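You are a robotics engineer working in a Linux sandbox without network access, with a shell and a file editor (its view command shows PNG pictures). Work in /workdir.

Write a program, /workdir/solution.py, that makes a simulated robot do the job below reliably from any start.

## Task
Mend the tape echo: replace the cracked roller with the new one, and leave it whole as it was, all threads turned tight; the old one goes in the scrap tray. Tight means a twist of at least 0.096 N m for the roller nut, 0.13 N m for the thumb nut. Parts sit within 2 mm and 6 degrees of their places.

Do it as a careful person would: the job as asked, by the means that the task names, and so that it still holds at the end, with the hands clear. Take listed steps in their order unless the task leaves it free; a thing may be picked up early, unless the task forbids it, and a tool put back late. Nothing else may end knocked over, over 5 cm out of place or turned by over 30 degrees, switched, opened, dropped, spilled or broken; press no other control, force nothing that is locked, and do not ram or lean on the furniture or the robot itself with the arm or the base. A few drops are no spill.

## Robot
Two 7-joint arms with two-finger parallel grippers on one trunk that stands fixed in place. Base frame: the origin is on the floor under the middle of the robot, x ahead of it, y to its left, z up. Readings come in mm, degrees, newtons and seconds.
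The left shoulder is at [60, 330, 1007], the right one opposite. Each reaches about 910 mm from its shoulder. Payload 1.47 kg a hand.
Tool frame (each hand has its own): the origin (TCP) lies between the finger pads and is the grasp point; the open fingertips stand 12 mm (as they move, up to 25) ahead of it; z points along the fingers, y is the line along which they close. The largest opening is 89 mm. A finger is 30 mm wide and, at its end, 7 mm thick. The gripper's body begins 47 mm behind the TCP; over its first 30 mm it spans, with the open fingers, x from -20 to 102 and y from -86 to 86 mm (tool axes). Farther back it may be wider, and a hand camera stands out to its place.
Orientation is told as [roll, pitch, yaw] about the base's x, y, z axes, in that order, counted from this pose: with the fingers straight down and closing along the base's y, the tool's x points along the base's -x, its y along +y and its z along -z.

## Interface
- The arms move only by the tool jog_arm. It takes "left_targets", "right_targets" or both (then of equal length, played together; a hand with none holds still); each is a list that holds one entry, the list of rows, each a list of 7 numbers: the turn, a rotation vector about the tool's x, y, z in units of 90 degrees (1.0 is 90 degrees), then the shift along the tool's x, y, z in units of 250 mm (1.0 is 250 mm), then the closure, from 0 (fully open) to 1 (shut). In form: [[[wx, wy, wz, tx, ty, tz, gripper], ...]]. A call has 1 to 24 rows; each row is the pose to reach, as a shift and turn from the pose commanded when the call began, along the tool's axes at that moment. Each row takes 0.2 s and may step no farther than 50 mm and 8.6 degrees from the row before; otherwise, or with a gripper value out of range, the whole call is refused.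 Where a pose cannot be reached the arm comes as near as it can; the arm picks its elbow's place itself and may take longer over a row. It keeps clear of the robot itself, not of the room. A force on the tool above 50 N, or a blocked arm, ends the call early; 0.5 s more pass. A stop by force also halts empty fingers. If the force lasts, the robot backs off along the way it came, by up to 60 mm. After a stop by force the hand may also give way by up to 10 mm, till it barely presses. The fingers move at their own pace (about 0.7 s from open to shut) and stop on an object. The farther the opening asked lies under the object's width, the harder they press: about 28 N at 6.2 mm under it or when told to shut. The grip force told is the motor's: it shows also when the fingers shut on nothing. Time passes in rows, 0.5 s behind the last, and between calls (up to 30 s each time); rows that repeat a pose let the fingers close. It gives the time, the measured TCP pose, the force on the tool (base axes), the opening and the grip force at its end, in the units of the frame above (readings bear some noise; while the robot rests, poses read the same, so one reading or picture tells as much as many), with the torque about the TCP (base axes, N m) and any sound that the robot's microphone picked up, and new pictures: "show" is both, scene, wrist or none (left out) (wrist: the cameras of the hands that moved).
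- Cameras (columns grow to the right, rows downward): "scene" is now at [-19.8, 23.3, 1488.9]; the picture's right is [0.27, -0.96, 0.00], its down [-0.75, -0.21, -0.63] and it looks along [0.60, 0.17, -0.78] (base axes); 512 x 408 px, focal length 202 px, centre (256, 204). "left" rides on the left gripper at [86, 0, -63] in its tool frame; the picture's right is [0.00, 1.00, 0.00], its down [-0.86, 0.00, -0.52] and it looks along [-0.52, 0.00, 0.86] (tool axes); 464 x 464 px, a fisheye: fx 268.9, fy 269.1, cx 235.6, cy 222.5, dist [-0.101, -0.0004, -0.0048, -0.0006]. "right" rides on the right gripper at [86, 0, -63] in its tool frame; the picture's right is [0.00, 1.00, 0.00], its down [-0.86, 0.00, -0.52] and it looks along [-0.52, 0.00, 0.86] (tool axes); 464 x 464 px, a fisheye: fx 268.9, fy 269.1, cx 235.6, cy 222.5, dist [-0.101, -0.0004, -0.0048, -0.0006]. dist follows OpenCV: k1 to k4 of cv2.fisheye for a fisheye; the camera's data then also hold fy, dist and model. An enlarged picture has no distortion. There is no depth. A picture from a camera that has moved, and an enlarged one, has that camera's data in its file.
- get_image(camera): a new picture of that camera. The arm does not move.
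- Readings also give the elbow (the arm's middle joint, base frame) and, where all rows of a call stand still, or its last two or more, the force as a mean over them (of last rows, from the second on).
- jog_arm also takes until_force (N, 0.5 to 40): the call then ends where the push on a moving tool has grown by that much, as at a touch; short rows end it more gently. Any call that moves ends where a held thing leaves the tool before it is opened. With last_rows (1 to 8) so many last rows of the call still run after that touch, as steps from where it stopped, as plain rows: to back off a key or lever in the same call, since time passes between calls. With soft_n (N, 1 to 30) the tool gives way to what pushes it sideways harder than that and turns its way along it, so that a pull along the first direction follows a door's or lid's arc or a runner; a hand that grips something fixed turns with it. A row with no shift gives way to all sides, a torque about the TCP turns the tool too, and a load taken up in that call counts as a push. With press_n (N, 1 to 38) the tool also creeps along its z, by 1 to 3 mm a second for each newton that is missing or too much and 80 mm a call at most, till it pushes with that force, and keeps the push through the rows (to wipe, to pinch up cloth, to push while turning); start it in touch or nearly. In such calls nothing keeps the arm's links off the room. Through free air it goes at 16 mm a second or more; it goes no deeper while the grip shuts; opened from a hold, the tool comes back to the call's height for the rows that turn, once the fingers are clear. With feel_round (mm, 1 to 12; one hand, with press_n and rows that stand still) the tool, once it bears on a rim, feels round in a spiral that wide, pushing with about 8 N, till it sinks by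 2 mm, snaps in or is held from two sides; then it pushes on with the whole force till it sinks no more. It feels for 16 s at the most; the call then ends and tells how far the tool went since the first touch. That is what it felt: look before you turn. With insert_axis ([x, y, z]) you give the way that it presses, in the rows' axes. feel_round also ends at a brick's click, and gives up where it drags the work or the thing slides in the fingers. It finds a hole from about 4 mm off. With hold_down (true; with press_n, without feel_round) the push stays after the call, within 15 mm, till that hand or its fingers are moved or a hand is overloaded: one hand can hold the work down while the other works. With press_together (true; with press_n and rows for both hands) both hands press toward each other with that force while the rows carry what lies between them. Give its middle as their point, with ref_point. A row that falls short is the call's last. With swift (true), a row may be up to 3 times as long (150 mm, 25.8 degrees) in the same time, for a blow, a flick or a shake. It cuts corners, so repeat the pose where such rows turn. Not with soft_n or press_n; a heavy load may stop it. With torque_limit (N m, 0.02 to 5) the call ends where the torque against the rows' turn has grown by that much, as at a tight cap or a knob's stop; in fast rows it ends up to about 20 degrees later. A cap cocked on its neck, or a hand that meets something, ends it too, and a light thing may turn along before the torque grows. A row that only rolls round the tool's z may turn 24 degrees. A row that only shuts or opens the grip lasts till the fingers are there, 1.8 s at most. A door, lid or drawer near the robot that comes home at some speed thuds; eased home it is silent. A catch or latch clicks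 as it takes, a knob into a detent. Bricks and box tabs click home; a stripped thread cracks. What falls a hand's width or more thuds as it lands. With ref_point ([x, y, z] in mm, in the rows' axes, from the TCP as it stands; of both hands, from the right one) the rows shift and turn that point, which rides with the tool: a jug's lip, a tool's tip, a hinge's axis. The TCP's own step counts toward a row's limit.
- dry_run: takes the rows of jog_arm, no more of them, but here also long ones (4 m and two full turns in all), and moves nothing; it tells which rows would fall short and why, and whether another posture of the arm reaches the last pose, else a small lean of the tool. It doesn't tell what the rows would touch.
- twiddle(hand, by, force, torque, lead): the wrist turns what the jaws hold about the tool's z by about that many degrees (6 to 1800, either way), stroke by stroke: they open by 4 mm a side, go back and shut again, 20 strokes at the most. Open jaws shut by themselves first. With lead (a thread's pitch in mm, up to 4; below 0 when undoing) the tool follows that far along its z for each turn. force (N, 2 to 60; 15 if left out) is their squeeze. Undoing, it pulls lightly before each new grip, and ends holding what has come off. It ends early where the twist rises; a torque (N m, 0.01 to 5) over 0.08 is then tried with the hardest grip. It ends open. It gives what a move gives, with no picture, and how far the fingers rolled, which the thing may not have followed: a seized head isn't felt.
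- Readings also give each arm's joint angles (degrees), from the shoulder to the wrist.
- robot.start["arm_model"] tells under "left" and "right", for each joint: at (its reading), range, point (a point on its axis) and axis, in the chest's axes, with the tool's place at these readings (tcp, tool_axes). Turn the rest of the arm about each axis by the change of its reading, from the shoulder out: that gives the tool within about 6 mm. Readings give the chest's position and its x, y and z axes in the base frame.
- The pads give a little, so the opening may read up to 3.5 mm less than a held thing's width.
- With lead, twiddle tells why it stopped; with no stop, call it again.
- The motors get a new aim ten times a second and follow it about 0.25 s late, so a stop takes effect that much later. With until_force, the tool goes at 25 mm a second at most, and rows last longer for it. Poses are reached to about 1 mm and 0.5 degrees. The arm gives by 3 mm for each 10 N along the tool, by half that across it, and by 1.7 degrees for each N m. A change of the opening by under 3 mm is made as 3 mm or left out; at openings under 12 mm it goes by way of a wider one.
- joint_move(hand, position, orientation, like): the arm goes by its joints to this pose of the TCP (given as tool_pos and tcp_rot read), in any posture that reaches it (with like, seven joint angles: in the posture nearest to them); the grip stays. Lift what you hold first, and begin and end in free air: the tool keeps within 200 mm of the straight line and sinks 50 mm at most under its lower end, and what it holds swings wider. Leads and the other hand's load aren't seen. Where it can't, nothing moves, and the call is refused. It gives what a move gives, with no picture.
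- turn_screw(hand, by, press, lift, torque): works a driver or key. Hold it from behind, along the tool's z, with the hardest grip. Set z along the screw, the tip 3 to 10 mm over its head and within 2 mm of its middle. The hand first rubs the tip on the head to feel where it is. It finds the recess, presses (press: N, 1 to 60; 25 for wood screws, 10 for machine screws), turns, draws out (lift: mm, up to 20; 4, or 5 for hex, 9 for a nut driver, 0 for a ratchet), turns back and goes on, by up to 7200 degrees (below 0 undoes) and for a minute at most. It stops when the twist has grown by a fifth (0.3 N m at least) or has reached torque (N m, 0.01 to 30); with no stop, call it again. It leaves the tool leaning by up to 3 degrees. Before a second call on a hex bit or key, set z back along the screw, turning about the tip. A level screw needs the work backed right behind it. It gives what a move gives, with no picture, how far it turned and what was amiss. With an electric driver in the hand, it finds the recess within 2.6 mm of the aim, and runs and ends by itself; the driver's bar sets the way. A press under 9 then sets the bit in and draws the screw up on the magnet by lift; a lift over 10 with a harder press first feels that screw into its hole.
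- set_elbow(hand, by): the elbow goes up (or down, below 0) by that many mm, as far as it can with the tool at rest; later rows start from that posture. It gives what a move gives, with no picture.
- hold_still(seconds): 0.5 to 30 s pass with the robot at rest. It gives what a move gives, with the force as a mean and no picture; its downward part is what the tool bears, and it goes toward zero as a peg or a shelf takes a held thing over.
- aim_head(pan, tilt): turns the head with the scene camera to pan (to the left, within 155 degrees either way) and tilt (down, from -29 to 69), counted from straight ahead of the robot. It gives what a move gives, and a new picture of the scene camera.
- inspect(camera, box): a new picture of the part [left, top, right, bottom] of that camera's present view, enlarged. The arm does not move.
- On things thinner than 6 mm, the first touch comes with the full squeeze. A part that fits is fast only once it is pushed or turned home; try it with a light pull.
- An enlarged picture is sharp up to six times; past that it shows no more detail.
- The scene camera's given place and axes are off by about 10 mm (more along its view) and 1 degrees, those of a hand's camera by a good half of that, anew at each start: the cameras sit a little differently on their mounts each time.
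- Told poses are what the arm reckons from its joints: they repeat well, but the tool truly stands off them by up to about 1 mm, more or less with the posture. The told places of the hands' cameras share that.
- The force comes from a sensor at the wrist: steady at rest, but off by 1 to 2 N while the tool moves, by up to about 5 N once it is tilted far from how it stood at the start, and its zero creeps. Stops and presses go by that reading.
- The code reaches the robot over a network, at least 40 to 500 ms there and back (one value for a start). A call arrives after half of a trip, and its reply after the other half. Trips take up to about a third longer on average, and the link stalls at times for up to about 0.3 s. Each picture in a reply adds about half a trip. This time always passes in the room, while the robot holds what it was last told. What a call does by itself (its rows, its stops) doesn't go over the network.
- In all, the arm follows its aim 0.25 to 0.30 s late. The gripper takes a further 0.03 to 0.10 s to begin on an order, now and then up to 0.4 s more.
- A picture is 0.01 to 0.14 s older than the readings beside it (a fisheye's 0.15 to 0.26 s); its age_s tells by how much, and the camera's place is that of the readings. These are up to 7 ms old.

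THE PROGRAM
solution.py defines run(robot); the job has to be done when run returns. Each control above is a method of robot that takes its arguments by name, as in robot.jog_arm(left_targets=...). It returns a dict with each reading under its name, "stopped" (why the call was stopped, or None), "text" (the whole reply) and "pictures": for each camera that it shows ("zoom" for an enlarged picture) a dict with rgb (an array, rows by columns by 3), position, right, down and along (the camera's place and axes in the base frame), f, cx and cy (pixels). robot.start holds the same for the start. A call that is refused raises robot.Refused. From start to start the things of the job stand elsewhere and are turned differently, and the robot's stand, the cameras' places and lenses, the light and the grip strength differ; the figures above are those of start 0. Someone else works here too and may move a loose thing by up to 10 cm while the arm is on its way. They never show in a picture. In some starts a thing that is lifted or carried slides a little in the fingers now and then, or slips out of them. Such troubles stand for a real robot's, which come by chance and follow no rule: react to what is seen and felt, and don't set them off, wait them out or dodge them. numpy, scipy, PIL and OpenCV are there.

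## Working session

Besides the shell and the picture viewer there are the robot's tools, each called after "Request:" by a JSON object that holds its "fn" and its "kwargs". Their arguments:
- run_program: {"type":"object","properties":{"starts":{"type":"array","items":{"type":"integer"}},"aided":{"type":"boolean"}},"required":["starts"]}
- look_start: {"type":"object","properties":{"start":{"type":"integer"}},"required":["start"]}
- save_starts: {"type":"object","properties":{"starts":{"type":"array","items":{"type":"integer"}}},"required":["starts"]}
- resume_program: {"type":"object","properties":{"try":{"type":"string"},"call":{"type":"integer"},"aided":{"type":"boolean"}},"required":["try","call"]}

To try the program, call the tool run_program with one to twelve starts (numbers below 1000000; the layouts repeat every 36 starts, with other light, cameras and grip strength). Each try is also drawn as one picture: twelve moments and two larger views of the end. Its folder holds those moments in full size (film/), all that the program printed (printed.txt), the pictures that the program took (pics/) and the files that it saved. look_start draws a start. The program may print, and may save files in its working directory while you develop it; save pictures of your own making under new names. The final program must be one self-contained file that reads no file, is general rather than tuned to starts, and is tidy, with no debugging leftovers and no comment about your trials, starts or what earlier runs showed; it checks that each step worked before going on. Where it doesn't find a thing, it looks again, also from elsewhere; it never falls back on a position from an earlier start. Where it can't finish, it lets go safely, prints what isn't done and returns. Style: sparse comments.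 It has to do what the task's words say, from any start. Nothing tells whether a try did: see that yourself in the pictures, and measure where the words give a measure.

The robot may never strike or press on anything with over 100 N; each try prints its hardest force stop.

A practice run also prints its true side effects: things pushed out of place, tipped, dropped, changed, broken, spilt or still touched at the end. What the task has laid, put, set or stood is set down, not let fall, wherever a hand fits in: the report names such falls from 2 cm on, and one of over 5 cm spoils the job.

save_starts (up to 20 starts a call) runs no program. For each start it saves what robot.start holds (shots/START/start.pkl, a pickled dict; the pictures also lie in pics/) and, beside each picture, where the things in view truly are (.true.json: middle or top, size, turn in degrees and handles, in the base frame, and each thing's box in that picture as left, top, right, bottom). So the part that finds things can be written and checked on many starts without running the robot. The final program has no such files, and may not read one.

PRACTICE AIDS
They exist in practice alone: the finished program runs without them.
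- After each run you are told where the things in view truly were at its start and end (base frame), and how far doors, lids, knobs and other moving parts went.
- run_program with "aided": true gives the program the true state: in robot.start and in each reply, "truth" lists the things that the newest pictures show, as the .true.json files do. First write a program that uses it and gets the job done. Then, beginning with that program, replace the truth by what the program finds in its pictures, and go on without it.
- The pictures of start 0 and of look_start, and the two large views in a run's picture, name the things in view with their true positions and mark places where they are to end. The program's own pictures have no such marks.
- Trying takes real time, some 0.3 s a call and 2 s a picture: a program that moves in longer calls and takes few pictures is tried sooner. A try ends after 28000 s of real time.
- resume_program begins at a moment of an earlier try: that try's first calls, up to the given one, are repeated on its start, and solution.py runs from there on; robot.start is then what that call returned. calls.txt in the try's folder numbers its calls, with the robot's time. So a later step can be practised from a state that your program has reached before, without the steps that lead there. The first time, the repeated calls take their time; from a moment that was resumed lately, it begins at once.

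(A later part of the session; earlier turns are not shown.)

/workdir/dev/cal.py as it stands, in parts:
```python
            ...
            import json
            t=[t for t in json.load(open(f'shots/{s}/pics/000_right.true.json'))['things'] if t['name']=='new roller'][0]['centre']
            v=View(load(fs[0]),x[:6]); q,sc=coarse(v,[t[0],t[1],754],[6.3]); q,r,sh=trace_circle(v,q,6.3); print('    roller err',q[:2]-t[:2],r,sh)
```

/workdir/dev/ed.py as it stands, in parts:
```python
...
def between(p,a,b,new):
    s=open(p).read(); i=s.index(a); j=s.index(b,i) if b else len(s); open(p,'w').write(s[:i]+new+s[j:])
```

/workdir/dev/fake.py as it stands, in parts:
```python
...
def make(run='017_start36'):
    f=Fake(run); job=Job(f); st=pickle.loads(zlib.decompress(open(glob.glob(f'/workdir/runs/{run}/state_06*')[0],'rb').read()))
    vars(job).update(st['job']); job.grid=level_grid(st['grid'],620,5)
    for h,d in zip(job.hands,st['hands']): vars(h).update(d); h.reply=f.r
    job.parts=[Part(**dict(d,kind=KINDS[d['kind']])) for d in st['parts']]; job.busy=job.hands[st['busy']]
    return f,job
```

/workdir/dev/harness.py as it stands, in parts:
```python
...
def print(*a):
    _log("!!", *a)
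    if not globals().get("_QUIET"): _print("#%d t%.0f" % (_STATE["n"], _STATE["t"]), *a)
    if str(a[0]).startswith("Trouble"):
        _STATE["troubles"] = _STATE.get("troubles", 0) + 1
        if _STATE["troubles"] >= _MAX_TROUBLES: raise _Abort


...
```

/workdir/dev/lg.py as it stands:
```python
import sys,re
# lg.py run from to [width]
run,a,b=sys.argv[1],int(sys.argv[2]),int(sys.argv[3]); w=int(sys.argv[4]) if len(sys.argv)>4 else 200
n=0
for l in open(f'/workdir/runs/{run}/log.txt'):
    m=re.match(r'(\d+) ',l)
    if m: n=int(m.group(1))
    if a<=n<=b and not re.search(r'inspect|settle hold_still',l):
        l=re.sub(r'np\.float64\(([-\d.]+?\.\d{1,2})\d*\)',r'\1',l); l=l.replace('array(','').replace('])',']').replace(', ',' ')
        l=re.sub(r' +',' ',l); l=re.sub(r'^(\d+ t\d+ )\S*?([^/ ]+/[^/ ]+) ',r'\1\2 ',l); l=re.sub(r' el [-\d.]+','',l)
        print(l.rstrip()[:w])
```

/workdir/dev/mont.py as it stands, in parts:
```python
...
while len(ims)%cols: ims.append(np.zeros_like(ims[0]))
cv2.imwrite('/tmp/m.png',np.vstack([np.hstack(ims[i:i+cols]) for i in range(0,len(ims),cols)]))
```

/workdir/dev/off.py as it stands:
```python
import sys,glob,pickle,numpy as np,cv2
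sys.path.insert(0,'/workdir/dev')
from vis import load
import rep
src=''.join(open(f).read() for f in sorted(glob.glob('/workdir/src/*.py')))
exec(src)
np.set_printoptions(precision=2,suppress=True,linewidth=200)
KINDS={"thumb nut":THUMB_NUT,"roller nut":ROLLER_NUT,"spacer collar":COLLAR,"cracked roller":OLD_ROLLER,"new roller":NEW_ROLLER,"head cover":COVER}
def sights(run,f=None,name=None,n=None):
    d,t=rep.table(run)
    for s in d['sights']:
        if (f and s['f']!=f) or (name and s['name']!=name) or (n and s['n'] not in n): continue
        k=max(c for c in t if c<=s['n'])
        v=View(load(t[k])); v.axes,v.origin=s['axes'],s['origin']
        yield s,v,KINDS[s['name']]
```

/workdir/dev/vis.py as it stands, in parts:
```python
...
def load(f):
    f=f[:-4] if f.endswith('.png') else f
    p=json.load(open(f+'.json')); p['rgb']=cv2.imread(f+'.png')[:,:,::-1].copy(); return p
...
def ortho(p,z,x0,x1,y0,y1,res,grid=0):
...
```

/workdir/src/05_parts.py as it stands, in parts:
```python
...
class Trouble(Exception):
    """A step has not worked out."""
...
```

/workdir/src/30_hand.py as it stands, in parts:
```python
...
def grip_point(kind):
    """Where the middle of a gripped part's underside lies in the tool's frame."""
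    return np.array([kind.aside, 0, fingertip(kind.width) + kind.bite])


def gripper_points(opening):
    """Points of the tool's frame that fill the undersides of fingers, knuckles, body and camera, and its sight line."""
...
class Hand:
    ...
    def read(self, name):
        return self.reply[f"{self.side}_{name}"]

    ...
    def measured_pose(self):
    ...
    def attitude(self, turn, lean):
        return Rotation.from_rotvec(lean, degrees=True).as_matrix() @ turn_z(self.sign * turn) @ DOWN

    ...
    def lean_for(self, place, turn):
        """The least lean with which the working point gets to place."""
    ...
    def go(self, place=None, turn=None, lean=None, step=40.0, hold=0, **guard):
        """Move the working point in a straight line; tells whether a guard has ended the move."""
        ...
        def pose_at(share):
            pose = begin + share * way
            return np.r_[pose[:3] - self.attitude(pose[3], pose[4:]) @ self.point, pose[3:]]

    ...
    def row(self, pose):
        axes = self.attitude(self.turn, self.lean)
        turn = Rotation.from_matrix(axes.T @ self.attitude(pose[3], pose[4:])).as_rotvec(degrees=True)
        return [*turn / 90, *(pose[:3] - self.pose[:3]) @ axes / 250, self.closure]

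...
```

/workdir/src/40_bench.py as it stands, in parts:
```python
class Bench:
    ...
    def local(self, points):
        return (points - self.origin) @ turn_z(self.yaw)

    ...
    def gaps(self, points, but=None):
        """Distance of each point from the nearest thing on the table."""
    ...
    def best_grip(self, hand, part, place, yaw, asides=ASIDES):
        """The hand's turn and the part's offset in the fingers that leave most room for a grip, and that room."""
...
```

```bash
cd /workdir; python3 dev/lg.py 019_start73 3795 3815 230 | tail -30; echo; python3 dev/lg.py 019_start76 868 884 230 | tail -24
```

```text
3795 t7027 approach/fingers r p [619.5 -84.7 898.1] [-0.1 0.2 9.5] F [-0.4 0.0 1.5] Mz 0.03 op 35.5 0.1 j7 -159.5
3796 t7030 over/go r p [637.5 -321.1 899.4] [0.0 0.0 -40.1] F [-0.4 0.0 1.3] Mz 0.03 op 35.5 0.0 j7 -136.9
 sight new roller [ 633.98 -317.85 739.99] -> ([-0.07 -0.01 0. ] 0.14) scores [0.91 0.19 0.16] swell 0.03 share 0.95 | true ([634.0 -318.0 747.0] 0 -104.0)
3799 t7033 hover/go r p [638.2 -322.2 806.3] [-0.1 0.0 -40.0] F [-0.2 0.0 1.4] Mz 0.04 op 35.5 0.1 j7 -136.2
 sight new roller [ 633.91 -317.86 739.99] -> ([ 0.1 -0.02 0. ] 0.14) scores [0.88 -2.0 -2.0] swell 0.02 share 0.95 | true ([634.0 -318.0 747.0] 0 -104.0)
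3802 t7036 close_on/go r p [637.3 -320.8 788.7] [0.0 0.0 -40.0] F [0.1 0.1 1.4] Mz 0.04 op 35.5 0.0 j7 -135.8
3803 t7037 close_on/go r {'until_force': 8} p [637.3 -320.8 771.7] [0.0 0.0 -40.0] F [0.0 0.2 1.6] Mz 0.04 op 35.5 0.0 j7 -135.6
3804 t7040 close_on/fingers r p [637.2 -320.8 771.9] [0.0 0.0 -39.9] F [-0.8 1.5 3.7] Mz 0.02 op 27.2 25.9 j7 -135.7
 sight new roller [ 634.01 -317.88 739.99] -> ([-0.2 -0.27 0. ] 0.14) scores [0.87 -2.0 -2.0] swell 0.01 share 0.96 | true ([634.0 -318.0 747.0] 0 -104.0)
 find_lie new roller [ 633.81 -318.14 739.99] -> [ 0. -0. -0.02 0. 0. 0. ] scores [0.11] swell 0.01 share 0.55 | true ([634.0 -318.0 747.0] 0 -104.0)
 == note_grip ['new roller'] None ([ 4.64 0.1 31.91],)
3807 t7043 pick/go r p [636.6 -321.6 786.2] [0.0 0.0 -40.0] F [-0.4 -0.1 1.3] Mz 0.04 op 27.2 25.8 j7 -135.8
3808 t7044 rise/go r p [636.9 -321.2 898.0] [0.0 -0.1 -40.0] F [0.1 0.2 1.2] Mz 0.03 op 27.2 26.0 j7 -136.6
3809 t7046 over/go r p [608.6 -263.7 898.4] [-0.1 -0.1 -40.0] F [0.0 0.1 1.2] Mz 0.03 op 27.2 26.0 j7 -130.3
3810 t7047 over/go r p [609.0 -206.2 898.7] [-0.1 -0.1 -40.0] F [0.3 -0.3 1.0] Mz 0.03 op 27.2 26.0 j7 -123.7
3811 t7048 over/go r p [621.6 -205.7 899.3] [0.0 -0.1 -40.0] F [0.0 0.0 1.4] Mz 0.02 op 27.2 25.9 j7 -123.9
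3812 t7049 test/_drop_test r p [621.1 -250.6 898.9] [0.0 0.0 -39.9] F [0.1 0.2 1.5] Mz 0.03 op 36.4 0.1 j7 -128.8
DROP new roller [ -22. -155.] [ 0. -1.]
3813 t7051 search/fingers r p [621.4 -250.8 899.0] [0.0 -0.1 -39.9] F [0.1 0.1 1.4] Mz 0.03 op 88.7 0.0 j7 -128.8
3814 t7052 over/go r p [648.7 -242.6 971.5] [-0.1 0.1 -30.0] F [-0.2 0.0 1.5] Mz 0.04 op 88.7 0.0 j7 -138.1

 sight cracked roller [ 530.27 -119.81 740.09] -> ([-0.93 1.77 0. ] -0.09) scores [0.84 0.29 0.28] swell 0.06 share 0.73 | true ([530.0 -119.0 747.0] 0 100.0)
869 t1876 hover/go r p [534.4 -117.6 807.7] [0.0 0.1 -0.2] F [0.5 -1.0 -1.0] Mz 0.01 op 35.8 0.0 j7 -143.9
 sight cracked roller [ 529.33 -118.04 740.09] -> ([0.01 0.1 0. ] -0.09) scores [0.68 -2.0 -2.0] swell 0.03 share 0.68 | true ([530.0 -119.0 747.0] 0 100.0)
872 t1879 close_on/go r p [535.1 -118.4 789.6] [0.0 0.2 -0.2] F [0.8 -1.0 -1.0] Mz 0.03 op 35.8 0.1 j7 -142.9
873 t1882 close_on/go r {'until_force': 8} p [534.8 -116.7 773.3] [0.0 0.1 -0.2] F [0.7 -0.8 -0.8] Mz 0.01 op 35.8 0.1 j7 -141.7
874 t1883 close_on/fingers r p [534.9 -116.9 773.2] [0.0 0.1 -0.2] F [0.9 -1.0 -0.9] Mz 0.01 op 28.2 27.1 j7 -141.7
 sight cracked roller [ 529.34 -117.93 740.09] -> ([0.26 1.06 0. ] -0.09) scores [0.67 -2.0 -2.0] swell 0.03 share 0.95 | true ([530.0 -118.0 747.0] 0 100.0)
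 find_lie cracked roller [ 529.6 -116.87 740.09] -> [ 0.01 0. -0.02 0. 0. -0. ] scores [-0.02] swell 0.04 share 0.57 | true ([530.0 -118.0 747.0] 0 100.0)
 == note_grip ['cracked roller'] None ([ 5.24 0.01 33.12],)
877 t1886 pick/go r p [534.5 -117.4 787.8] [0.0 0.1 -0.2] F [0.9 -0.9 -1.3] Mz 0.02 op 28.2 27.8 j7 -142.6
878 t1887 rise/go r p [534.0 -117.5 898.9] [0.0 0.1 -0.2] F [0.7 -1.3 -1.4] Mz 0.02 op 28.2 27.8 j7 -148.4
879 t1889 over/go r p [610.5 -117.4 901.2] [0.0 0.1 -0.2] F [0.7 -1.1 -0.8] Mz 0.02 op 28.2 28.5 j7 -148.8
880 t1890 over/go r p [610.3 -96.2 901.6] [0.0 -0.2 -0.1] F [0.4 -0.8 -1.0] Mz 0.02 op 28.2 27.9 j7 -146.7
881 t1891 over/go r p [658.7 -96.6 900.8] [0.0 -0.1 -0.1] F [0.5 -1.1 -1.5] Mz 0.02 op 28.2 27.6 j7 -148.6
882 t1892 test/_drop_test r p [658.6 -140.9 900.9] [0.0 -0.2 0.0] F [0.6 -0.8 -0.9] Mz 0.01 op 35.8 0.1 j7 -152.4
DROP cracked roller [ 14. -149.] [ 0. -1.]
883 t1894 search/fingers r p [658.8 -141.4 900.7] [-0.1 -0.2 0.0] F [0.6 -0.9 -1.0] Mz 0.01 op 88.3 0.0 j7 -152.4
884 t1895 over/go r p [684.4 -137.6 972.5] [0.0 0.2 -30.0] F [0.9 -1.4 -1.5] Mz 0.02 op 88.3 0.0 j7 -126.2
```

```bash
cd /workdir; python3 dev/lg.py 019_start73 3812 3850 230 | head -40; echo; python3 dev/lg.py 019_start76 882 920 230 | head -30; ls runs/019_start73 | head -30
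```

```text
3812 t7049 test/_drop_test r p [621.1 -250.6 898.9] [0.0 0.0 -39.9] F [0.1 0.2 1.5] Mz 0.03 op 36.4 0.1 j7 -128.8
DROP new roller [ -22. -155.] [ 0. -1.]
3813 t7051 search/fingers r p [621.4 -250.8 899.0] [0.0 -0.1 -39.9] F [0.1 0.1 1.4] Mz 0.03 op 88.7 0.0 j7 -128.8
3814 t7052 over/go r p [648.7 -242.6 971.5] [-0.1 0.1 -30.0] F [-0.2 0.0 1.5] Mz 0.04 op 88.7 0.0 j7 -138.1
 sight new roller [ 629.8 -245.74 739.99] -> ([-0.22 -0.17 0. ] -0.03) scores [0.9 -2.0 -2.0] swell 0.02 share 0.96 | true ([629.0 -246.0 747.0] 0 142.0)
 == search ['new roller'] None
 == take_off ['new roller'] None
RECOVERED new roller 5 calls
3818 t7056 approach/fingers r p [648.5 -242.8 971.7] [-0.1 0.1 -30.1] F [-0.2 0.0 1.5] Mz 0.05 op 36.4 0.0 j7 -138.0
3819 t7058 over/go r p [634.9 -246.6 898.7] [-0.1 0.0 -10.0] F [-0.1 0.0 1.9] Mz 0.03 op 36.4 0.2 j7 -157.5
 sight new roller [ 629.58 -245.91 739.99] -> ([-0. -0.01 0. ] -0.03) scores [0.91 0.07 0.05] swell 0.03 share 0.95 | true ([629.0 -246.0 747.0] 0 142.0)
!! Trouble: the fingers have no room beside the new roller.
3822 t7060 approach/fingers r p [634.8 -246.9 898.2] [-0.1 0.1 -10.1] F [-0.2 0.0 1.4] Mz 0.02 op 36.4 0.0 j7 -157.4
3823 t7062 over/go r p [634.3 -249.3 897.7] [-0.1 0.1 -35.3] F [-0.2 0.0 1.5] Mz 0.03 op 36.4 0.1 j7 -133.8
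 sight new roller [ 629.58 -245.92 739.99] -> ([-0.04 0.05 0. ] -0.03) scores [0.91 0.17 0.17] swell 0.02 share 0.94 | true ([629.0 -246.0 747.0] 0 142.0)
!! Trouble: the fingers have no room beside the new roller.
3826 t7065 approach/fingers r p [634.4 -249.4 897.6] [-0.1 0.1 -35.1] F [-0.2 0.0 1.5] Mz 0.03 op 36.4 0.1 j7 -133.9
3827 t7067 over/go r p [631.9 -250.3 897.9] [0.1 0.0 -60.4] F [-0.4 0.0 1.5] Mz 0.04 op 36.4 0.1 j7 -109.9
 sight new roller [ 629.54 -245.87 739.99] -> ([0.17 0.08 0. ] -0.03) scores [0.92 0.18 0.13] swell 0.03 share 0.95 | true ([629.0 -246.0 747.0] 0 142.0)
!! Trouble: the fingers have no room beside the new roller.
3830 t7070 approach/fingers r p [632.0 -250.3 897.8] [0.1 0.0 -60.2] F [-0.4 -0.1 1.5] Mz 0.03 op 36.4 0.1 j7 -110.0
3831 t7072 over/go r p [634.7 -247.0 897.8] [0.0 0.0 -10.1] F [-0.5 -0.1 1.6] Mz 0.02 op 36.4 0.1 j7 -157.2
 sight new roller [ 629.71 -245.79 739.99] -> ([-0.04 -0.02 0. ] -0.03) scores [0.92 0.18 0.07] swell 0.02 share 0.95 | true ([629.0 -246.0 747.0] 0 142.0)
!! Trouble: the fingers have no room beside the new roller.
3834 t7075 approach/fingers r p [634.8 -246.8 898.1] [0.1 -0.1 -10.3] F [-0.2 -0.1 1.4] Mz 0.03 op 36.4 0.0 j7 -157.0
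3835 t7077 over/go r p [633.9 -248.3 898.4] [-0.1 -0.2 -35.2] F [0.1 -0.1 1.4] Mz 0.03 op 36.4 0.0 j7 -133.2
 sight new roller [ 629.67 -245.81 739.99] -> ([-0.03 0. 0. ] -0.03) scores [0.91 0.17 0.17] swell 0.03 share 0.95 | true ([629.0 -246.0 747.0] 0 142.0)
!! Trouble: the fingers have no room beside the new roller.
3838 t7080 approach/fingers r p [634.0 -248.4 898.2] [-0.1 -0.2 -35.1] F [0.2 -0.1 1.6] Mz 0.03 op 36.4 0.1 j7 -133.3
3839 t7082 over/go r p [631.7 -250.1 898.1] [-0.1 -0.1 -59.8] F [0.1 -0.1 1.3] Mz 0.03 op 36.4 0.0 j7 -109.9
 sight new roller [ 629.64 -245.8 739.99] -> ([-0.05 -0.15 0. ] -0.03) scores [0.93 0.18 0.12] swell 0.03 share 0.94 | true ([629.0 -246.0 747.0] 0 142.0)
!! Trouble: the fingers have no room beside the new roller.
3842 t7085 approach/fingers r p [631.8 -250.3 898.1] [-0.1 -0.1 -59.8] F [0.1 0.1 1.4] Mz 0.03 op 36.4 0.1 j7 -109.9
3843 t7087 over/go r p [634.3 -247.3 898.0] [-0.1 -0.2 -10.1] F [0.1 0.2 1.2] Mz 0.03 op 36.4 0.1 j7 -156.7
 sight new roller [ 629.59 -245.95 739.99] -> ([-0.21 0.24 0. ] -0.03) scores [0.91 0.07 0.06] swell 0.02 share 0.95 | true ([629.0 -246.0 747.0] 0 142.0)
!! Trouble: the fingers have no room beside the new roller.
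3846 t7090 approach/fingers r p [634.2 -247.2 897.9] [-0.1 -0.2 -10.2] F [0.1 0.1 1.2] Mz 0.03 op 36.4 0.1 j7 -156.6
3847 t7092 over/go r p [633.5 -248.2 898.0] [0.0 -0.1 -35.1] F [0.5 0.2 2.1] Mz 0.03 op 36.4 0.1 j7 -133.8
 sight new roller [ 629.38 -245.72 739.99] -> ([ 0.44 -0.11 0. ] -0.03) scores [0.91 0.17 0.06] swell 0.02 share 0.95 | true ([629.0 -246.0 747.0] 0 142.0)
!! Trouble: the fingers have no room beside the new roller.

882 t1892 test/_drop_test r p [658.6 -140.9 900.9] [0.0 -0.2 0.0] F [0.6 -0.8 -0.9] Mz 0.01 op 35.8 0.1 j7 -152.4
DROP cracked roller [ 14. -149.] [ 0. -1.]
883 t1894 search/fingers r p [658.8 -141.4 900.7] [-0.1 -0.2 0.0] F [0.6 -0.9 -1.0] Mz 0.01 op 88.3 0.0 j7 -152.4
884 t1895 over/go r p [684.4 -137.6 972.5] [0.0 0.2 -30.0] F [0.9 -1.4 -1.5] Mz 0.02 op 88.3 0.0 j7 -126.2
 sight cracked roller [ 634.77 -142.35 740.09] -> ([ 0.02 -0.32 0. ] -0.09) scores [0.74 0.2 0.15] swell 0.01 share 0.93 | true ([635.0 -144.0 747.0] 0 -14.0)
 == search ['cracked roller'] None
 == take_off ['cracked roller'] None
RECOVERED cracked roller 5 calls
888 t1899 approach/fingers r p [684.7 -136.9 972.7] [0.0 0.2 -30.0] F [0.7 -1.0 -1.1] Mz 0.01 op 35.5 0.1 j7 -126.1
889 t1901 over/go r p [640.0 -142.5 898.3] [-0.2 0.2 -0.2] F [0.6 -1.1 -1.1] Mz 0.01 op 35.5 0.1 j7 -151.8
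 sight cracked roller [ 634.79 -142.68 740.09] -> ([-0.36 0.65 0. ] -0.09) scores [0.81 0.27 0.26] swell -0.02 share 0.88 | true ([635.0 -144.0 747.0] 0 -14.0)
!! Trouble: the fingers have no room beside the cracked roller.
892 t1904 approach/fingers r p [640.3 -142.5 898.4] [-0.2 0.2 -0.3] F [0.8 -1.2 -1.2] Mz 0.01 op 35.5 0.0 j7 -151.7
893 t1908 over/go r p [632.1 -146.2 898.0] [-0.2 -0.1 -127.7] F [0.8 -0.8 -1.2] Mz 0.02 op 35.5 0.1 j7 -32.0
894 t1912 over/go r p [633.0 -136.4 897.7] [0.0 0.0 105.0] F [0.6 -0.3 -1.6] Mz 0.03 op 35.5 0.1 j7 89.3
 sight cracked roller [ 634.43 -142.03 740.09] -> ([-0.7 -0.34 0. ] -0.09) scores [0.95 0.3 0.24] swell 0.01 share 0.94 | true ([635.0 -144.0 747.0] 0 -14.0)
!! Trouble: the fingers have no room beside the cracked roller.
897 t1915 approach/fingers r p [633.1 -137.5 898.2] [0.0 -0.1 105.1] F [0.6 -0.8 -0.9] Mz 0.03 op 35.5 0.1 j7 89.0
898 t1918 over/go r p [629.4 -144.5 898.2] [0.2 0.2 -152.6] F [0.4 -1.0 -1.0] Mz 0.01 op 35.5 0.1 j7 -8.6
899 t1922 over/go r p [636.8 -146.0 897.9] [0.1 -0.1 -49.8] F [0.5 -0.6 -1.1] Mz 0.02 op 35.5 0.0 j7 -105.7
 sight cracked roller [ 633.74 -142.37 740.09] -> ([ 0.47 -0.33 0. ] -0.09) scores [0.68 0.21 0.18] swell -0.01 share 0.88 | true ([635.0 -144.0 747.0] 0 -14.0)
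!! Trouble: the fingers have no room beside the cracked roller.
902 t1925 approach/fingers r p [636.9 -146.4 897.9] [0.0 -0.1 -50.0] F [0.6 -1.0 -1.2] Mz 0.02 op 35.5 0.0 j7 -105.6
903 t1927 over/go r p [639.4 -143.0 897.4] [-0.1 -0.1 -0.2] F [0.6 -1.1 -0.7] Mz 0.03 op 35.5 0.2 j7 -151.9
 sight cracked roller [ 634.2 -142.7 740.09] -> ([0.17 0.39 0. ] -0.09) scores [0.8 0.28 0.27] swell -0.02 share 0.89 | true ([635.0 -144.0 747.0] 0 -14.0)
!! Trouble: the fingers have no room beside the cracked roller.
906 t1930 approach/fingers r p [639.4 -142.8 897.6] [-0.1 -0.1 -0.3] F [0.8 -1.0 -0.9] Mz 0.02 op 35.5 0.1 j7 -151.8
907 t1932 over/go r p [639.2 -144.6 898.3] [-0.1 0.0 -25.2] F [0.6 -0.8 -1.2] Mz 0.01 op 35.5 0.0 j7 -128.7
 sight cracked roller [ 634.38 -142.31 740.09] -> ([ 0.08 -0. 0. ] -0.09) scores [0.73 0.26 0.25] swell -0.02 share 0.86 | true ([635.0 -144.0 747.0] 0 -14.0)
!! Trouble: the fingers have no room beside the cracked roller.
calls.txt
film
film.png
log.txt
pics
printed.txt
replies.pkl
solution.py
state_00_call87.pkz
state_01_call115.pkz
state_02_call144.pkz
state_03_call170.pkz
state_04_call196.pkz
state_05_call222.pkz
state_06_call251.pkz
state_07_call712.pkz
state_08_call759.pkz
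state_09_call1009.pkz
state_10_call1723.pkz
state_11_call1881.pkz
state_12_call3793.pkz
```

```bash
cd /workdir; cat > /tmp/t.py <<'E'
exec(open('/workdir/dev/fake.py').read())
f,job=make('019_start76')
print(job.origin, job.yaw, job.tray)
for p in job.parts: print(p.name, job.local(p.place).round(), p.lost)
p=job.parts[5]; p.place=np.array([634.4,-142.3,740.09]); h=job.hands[1]
print(job.local(p.place))
print(job.best_grip(h,p,p.place,0))
for turn in (90,270):
  for aside in (5,-6,6,-11,11):
    lean=h.lean_for(p.place,turn); axes=h.attitude(turn,lean)
    pts=p.place+(gripper_points(p.kind.opening)-[aside,*grip_point(p.kind)[1:]])@axes.T
    g=job.gaps(pts,p); print(turn,aside,g.min().round(1),job.local(pts[g.argmin()]).round())
E
python3 /tmp/t.py; grep -n "take_off\|DROP\|RECOV\|GAVE\|free_spot" runs/019_start76/log.txt | grep -v "^[0-9]*:[0-9]" | head -50 | cut -c1-160
```

```text
[639.89  30.49 740.09] -0.0909890557478385 [657.89 309.49 744.09]
left thumb nut [-95. 209.   0.] False
right thumb nut [ -85. -225.    0.] False
head cover [-75. 470.   0.] False
roller nut [-110.  -91.    0.] False
spacer collar [-110.   89.    0.] False
cracked roller [-109. -150.    0.] False
new roller [   8. -228.    0.] False
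[  -5.21 -172.8    -0.  ]
(np.float64(270.09098905574785), -6, np.float64(9.799703810814975))
90 5 0.0 [ -5. -73.  77.]
90 -6 0.0 [ -55. -148.   47.]
90 6 0.0 [ -5. -74.  77.]
90 -11 0.0 [ -31. -147.    8.]
90 11 0.0 [ -5. -79.  77.]
270 5 0.0 [  55. -149.   47.]
270 -6 9.7 [  55. -160.   47.]
270 6 0.0 [  55. -148.   47.]
270 -11 14.7 [  55. -165.   47.]
270 11 0.0 [  21. -147.    8.]
139:   == free_spot ['left thumb nut'] (array([544.89, 240.49, 740.09]), np.float64(69.39399261316082)) 
154:   == take_off ['left thumb nut'] None 
181:   == free_spot ['right thumb nut'] (array([ 554.89, -194.51,  740.09]), np.float64(40.60600738683919)) 
195:   == take_off ['right thumb nut'] None 
218:   == free_spot ['head cover'] (array([564.89, 500.49, 740.09]), np.float64(89.90901094425216)) 
234:   == take_off ['head cover'] None 
260:   == free_spot ['roller nut'] (array([529.89, -59.51, 740.09]), np.float64(9.909010944252163)) 
277:   == take_off ['roller nut'] None 
298:   == free_spot ['spacer collar'] (array([529.89, 120.49, 740.09]), np.float64(-10.090989055747839)) 
313:   == take_off ['spacer collar'] None 
335:   == free_spot ['cracked roller'] (array([ 529.89, -119.51,  740.09]), np.float64(9.90901094425216)) 
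352:   == take_off ['cracked roller'] None 
375:DROP head cover [-34. 181.] [ 0. -1.]
409:   == free_spot ['head cover'] (array([564.89, 500.49, 740.09]), np.float64(89.90901094425216)) 
421:   == take_off ['head cover'] None 
422:RECOVERED head cover 35 calls
445:DROP head cover [-34. 222.] [0. 1.]
455:   == take_off ['head cover'] None 
456:RECOVERED head cover 6 calls
484:DROP spacer collar [-25. 157.] [0. 1.]
557:   == free_spot ['spacer collar'] (array([554.89, 420.49, 740.09]), np.float64(39.90901094425216)) 
569:   == take_off ['spacer collar'] None 
570:RECOVERED spacer collar 68 calls
592:GAVE UP the spacer collar has slipped out of the fingers
619:DROP roller nut [ -6. -25.] [0. 1.]
655:   == free_spot ['roller nut'] (array([ 584.89, -279.51,  740.09]), np.float64(40.09098905574785)) 
671:   == take_off ['roller nut'] None 
672:RECOVERED roller nut 37 calls
697:DROP roller nut [ -16. -149.] [ 0. -1.]
705:   == take_off ['roller nut'] None 
706:RECOVERED roller nut 5 calls
802:GAVE UP the left thumb nut has been found in another place
827:DROP right thumb nut [ -14. -147.] [ 0. -1.]
1149:GAVE UP the right hand did not get where it should (stopped in row 3 (right hand): the force on the tool passed its limit at 50 N (the readings are from af
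1176:DROP cracked roller [  14. -149.] [ 0. -1.]
1184:   == take_off ['cracked roller'] None 
1185:RECOVERED cracked roller 5 calls
1236:GAVE UP the fingers have no room beside the cracked roller
1261:DROP new roller [ -0. -25.] [ 0. -1.]
2880:GAVE UP the right hand did not get where it should (out of reach)
```

```bash
cd /workdir; ls shots | head -40 | tr '\n' ' '; ls runs | tr '\n' ' '; cat dev/vis.py | head -40; for r in runs/019_*; do grep -h "== map_table" $r/log.txt | sed 's/np.float64//g' | cut -c1-90 | sed "s|^|$r|"; done; grep -l "passed its limit" runs/019*/log.txt; grep -h -B1 "passed its limit" runs/019*/log.txt | grep "^[0-9]" | cut -c1-200
```

```text
0 1 10 11 12 13 14 15 16 17 18 19 2 3 4 5 6 7 8 9 002_start0 003_start0 004_start0 005_start0 006_start0 007_start0 008_start0 009_start0 010_start0 011_start1 011_start13 011_start4 011_start5 012_start0 012_start1 012_start8 013_start0 014_start0 014_start1 014_start8 015_start0 015_start1 015_start10 015_start13 015_start2 015_start3 015_start4 015_start5 015_start6 015_start8 016_start11 016_start12 016_start14 016_start15 016_start16 016_start17 016_start18 016_start19 016_start38 016_start41 016_start7 016_start9 017_start36 017_start37 017_start38 017_start39 017_start40 017_start42 017_start44 017_start46 017_start49 017_start54 018_start36 018_start37 018_start39 018_start41 018_start43 018_start45 018_start47 018_start48 018_start50 018_start51 018_start52 018_start53 019_start72 019_start73 019_start74 019_start75 019_start76 019_start78 019_start80 019_start82 019_start85 019_start87 import numpy as np, cv2, json
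def load(f):
    f=f[:-4] if f.endswith('.png') else f
    p=json.load(open(f+'.json')); p['rgb']=cv2.imread(f+'.png')[:,:,::-1].copy(); return p
def project(p,P):
    A=np.array([p['right'],p['down'],p['along']],float); v=(np.asarray(P,float)-np.array(p['position']))@A.T
    if p.get('model')=='fisheye':
        r=np.hypot(v[...,0],v[...,1]); th=np.arctan2(r,v[...,2]); k=p['dist']
        s=th*(1+k[0]*th**2+k[1]*th**4+k[2]*th**6+k[3]*th**8)/np.maximum(r,1e-9); s=np.where(th<1.25,s,1e3)
    else: s=np.where(v[...,2]>1,1/np.maximum(v[...,2],1),1e3)
    return np.stack([p['cx']+p['f']*s*v[...,0],p['cy']+p.get('fy',p['f'])*s*v[...,1]],-1)
def ortho(p,z,x0,x1,y0,y1,res,grid=0):
    X,Y=np.meshgrid(np.arange(x1,x0,-res),np.arange(y1,y0,-res),indexing='ij')
    u=project(p,np.stack([X,Y,np.full(X.shape,z)],-1)).astype(np.float32)
    im=cv2.remap(p['rgb'],u[...,0],u[...,1],cv2.INTER_CUBIC)[:,:,::-1].copy()
    if grid:
        for x in range(int(np.ceil(x0/grid))*grid,int(x1),grid):
            r=int((x1-x)/res); cv2.line(im,(0,r),(8,r),(0,255,255),1); cv2.putText(im,str(x),(10,r+4),0,.35,(0,255,255),1)
        for y in range(int(np.ceil(y0/grid))*grid,int(y1),grid):
            c=int((y1-y)/res); cv2.line(im,(c,0),(c,8),(0,255,255),1); cv2.putText(im,str(y),(c-10,20),0,.35,(0,255,255),1)
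    return im
def ray(p,u,v):
    d=np.array([(u-p['cx'])/p['f'],(v-p['cy'])/p['f'],1.]); d=d@np.array([p['right'],p['down'],p['along']]); return np.array(p['position']),d/np.linalg.norm(d)
def onz(p,u,v,z):
    o,d=ray(p,u,v); return o+d*(z-o[2])/d[2]
runs/019_start72   == map_table ['new roller'] None (array([640.26,  80.54, 740.09]), (-0.0799452752500678
runs/019_start73   == map_table ['new roller'] None (array([640.15, -70.73, 739.99]), (0.1396160710767633)
runs/019_start74   == map_table ['new roller'] None (array([639.88, -19.89, 739.99]), (-0.1481210748454706
runs/019_start75   == map_table ['new roller'] None (array([640.08, -70.22, 739.99]), (-0.0385555498791771
runs/019_start76   == map_table ['new roller'] None (array([639.89,  30.49, 740.09]), (-0.6060073868391903
runs/019_start78   == map_table ['new roller'] None (array([639.69, -20.09, 739.79]), (-0.0275911787071228
runs/019_start80   == map_table ['new roller'] None (array([690.  ,  79.88, 739.7 ]), (0.12155763366131242
runs/019_start82   == map_table ['new roller'] None (array([690.35, -69.52, 740.1 ]), (-0.2371433341617158
runs/019_start85   == map_table ['new roller'] None (array([689.9 ,  29.51, 739.84]), (-0.1213630134435352
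runs/019_start87   == map_table ['new roller'] None (array([640.1 ,  80.4 , 739.99]), (0.10528020229248233
runs/019_start72/log.txt
runs/019_start76/log.txt
runs/019_start80/log.txt
2002 t4128 search/verify/over/go r  p [483.2, -552.8, 912.1] [2.4, 8.2, 85.7] F [1.1, -0.2, 0.1] Mz -0.02 op 88.4 0.1 j7 74.4 el -352.0
523 t1331 pick/grasp/close_on/go l {'until_force': 8} p [545.7, 240.4, 775.7] [-0.9, -0.1, 69.7] F [0.2, 0.3, -0.3] Mz 0.0 op 32.6 0.1 j7 -93.9 el 324.9
861 t1866 locate/set_right/close_on/go r  p [656.6, -146.8, 811.9] [-0.1, -0.2, -27.7] F [0.9, -1.7, 0.0] Mz 0.01 op 32.6 0.1 j7 -125.5 el -305.1
862 t1868 _drop_test/recover/rise/go r  p [657.4, -146.3, 886.7] [-0.2, 0.1, -27.7] F [0.8, -1.2, -1.5] Mz 0.02 op 32.6 0.1 j7 -127.0 el -306.9
1061 t2340 locate/set_right/close_on/go l  p [710.5, 243.7, 820.7] [-0.1, -0.2, 161.8] F [-1.2, 0.1, 0.9] Mz 0.0 op 32.3 0.1 j7 -10.9 el 295.8
```

```bash
cd /workdir; cat > /tmp/t.py <<'E'
exec(open('/workdir/dev/vis.py').read())
import glob
ims=[]
for s in range(20):
    f=glob.glob(f'/workdir/shots/{s}/pics/*scene.png')[0]
    t=json.load(open(f[:-4]+'.true.json'))
    t=t if isinstance(t,list) else t.get('things',t)
    c=[x for x in t if x['name']=='head cover']
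    print(s,c and c[0]['centre'],end='; ')
    if s in (0,1,2,3,4,5,8,10,13):
        im=ortho(load(f),740,300,1300,-1000,1000,3.2,200); cv2.putText(im,f"{s} {c and c[0]['centre']}",(200,300),0,.5,(0,255,0),1); ims.append(im)
cv2.imwrite('/tmp/m.png',np.vstack([np.hstack(ims[i:i+3]) for i in (0,3,6)]))
E
python3 /tmp/t.py
```

```text
0 [640.0, 80.0, 831.0]; 1 [640.0, -70.0, 831.0]; 2 [640.0, -20.0, 831.0]; 3 [640.0, -70.0, 831.0]; 4 [640.0, 30.0, 831.0]; 5 [640.0, -20.0, 831.0]; 6 [640.0, -20.0, 831.0]; 7 [640.0, -70.0, 831.0]; 8 [690.0, 80.0, 831.0]; 9 [640.0, -20.0, 831.0]; 10 [690.0, -70.0, 831.0]; 11 [640.0, 80.0, 831.0]; 12 [640.0, -70.0, 831.0]; 13 [690.0, 30.0, 831.0]; 14 [640.0, 80.0, 831.0]; 15 [640.0, 80.0, 831.0]; 16 [640.0, 30.0, 831.0]; 17 [640.0, -70.0, 831.0]; 18 [690.0, -20.0, 831.0]; 19 [640.0, -120.0, 831.0]; 
```

View /tmp/m.png

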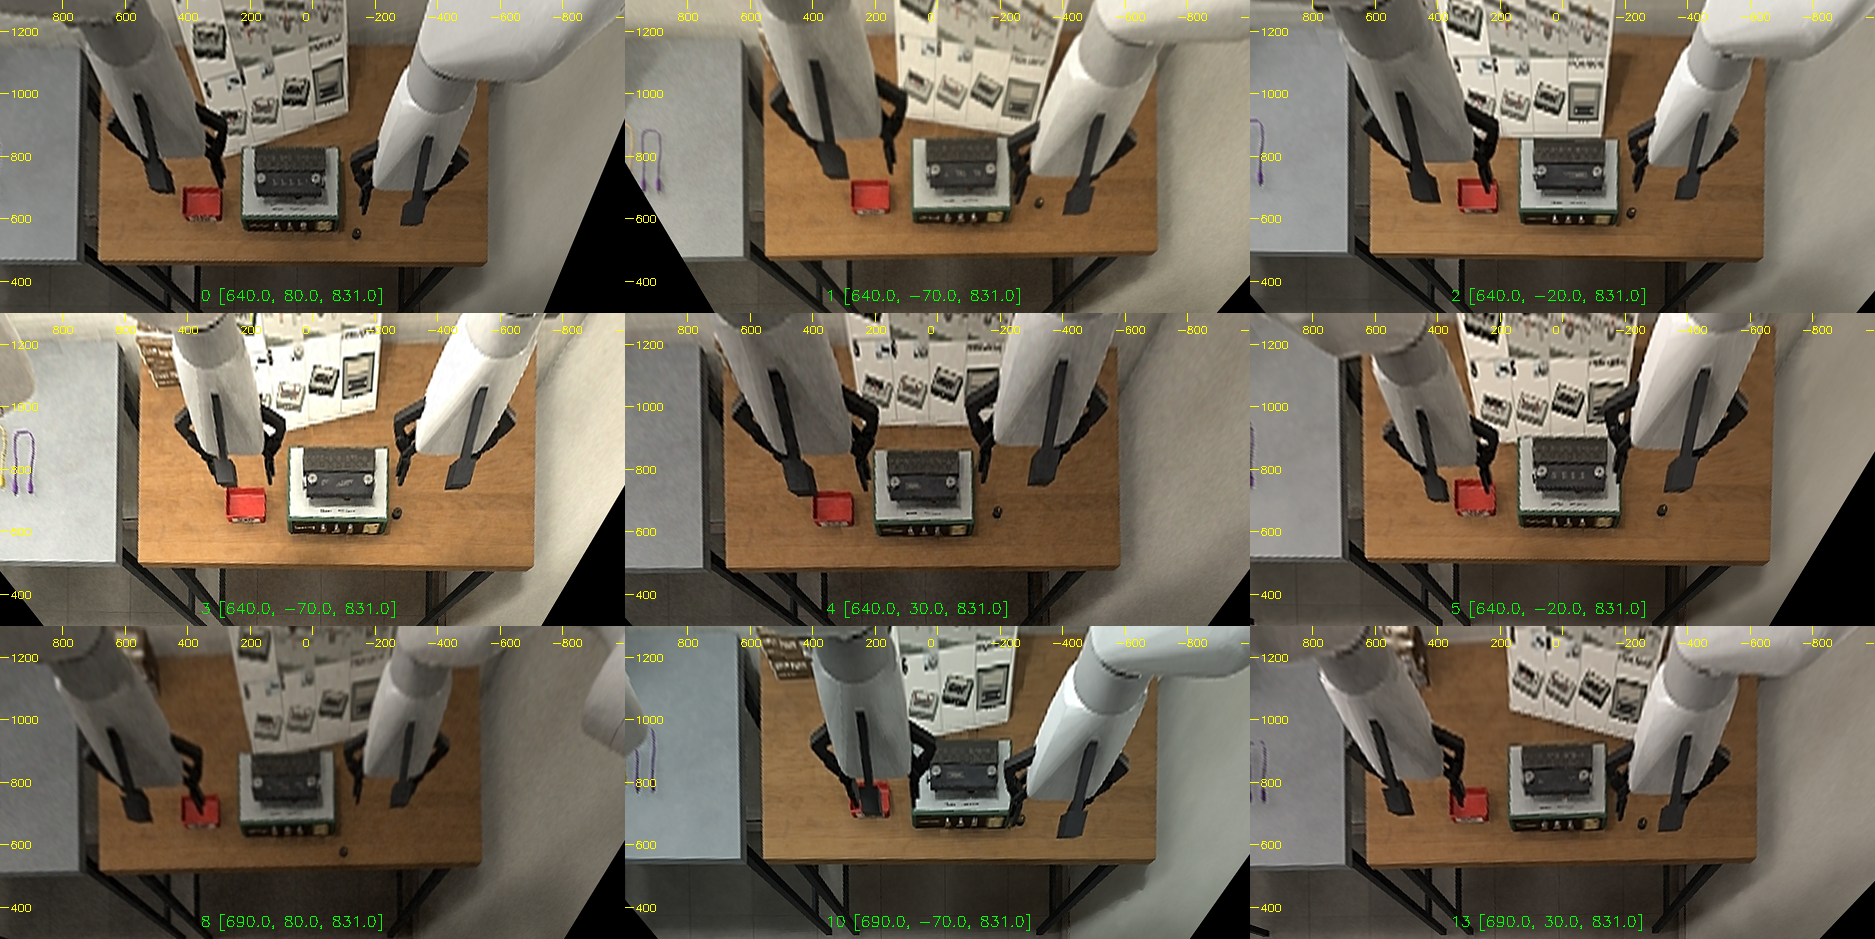

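```bash
cd /workdir; cp -r src old/src_019; cat dev/ed.py; cat > /tmp/e.py <<'E'
exec(open('/workdir/dev/ed.py').read())
between(H,'''            stopped, self.pose = self.reply["stopped"], pose_at(stretch[-1])''','''    def row(self, pose):''','''            stopped, self.pose = self.reply["stopped"], pose_at(stretch[-1])
            miss = np.abs(self.measured_pose() - self.pose).max()
            if stopped or miss > 15:
                break
        if stopped and "until_force" in guard:
            self.pose = pose_at((self.actual - begin[:3]) @ way[:3] / (way[:3] @ way[:3] + 1))
        elif stopped or miss > 3 or "press_n" in guard:
            self.pose = self.measured_pose()
        if not guard and (stopped or miss > 15):
            raise Trouble(f"the {self.side} hand did not get where it should ({stopped or 'out of reach'})")
        return bool(stopped)

    def lower(self, place, turn=None, lean=None):
        """Go down through what should be free air; tells whether something was in the way."""
        return self.go(place, turn, lean, step=10, until_force=12)

''')
E
grep -n "def between" -A8 dev/ed.py
```

```text
P,V,F,H,B,J=['/workdir/src/'+n for n in ('05_parts.py','10_view.py','20_find.py','30_hand.py','40_bench.py','50_job.py')]
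def sub(p,a,b):
    s=open(p).read(); assert s.count(a)>=1,(p,a); open(p,'w').write(s.replace(a,b))
def between(p,a,b,new):
    s=open(p).read(); i=s.index(a); j=s.index(b,i) if b else len(s); open(p,'w').write(s[:i]+new+s[j:])
4:def between(p,a,b,new):
5-    s=open(p).read(); i=s.index(a); j=s.index(b,i) if b else len(s); open(p,'w').write(s[:i]+new+s[j:])
```

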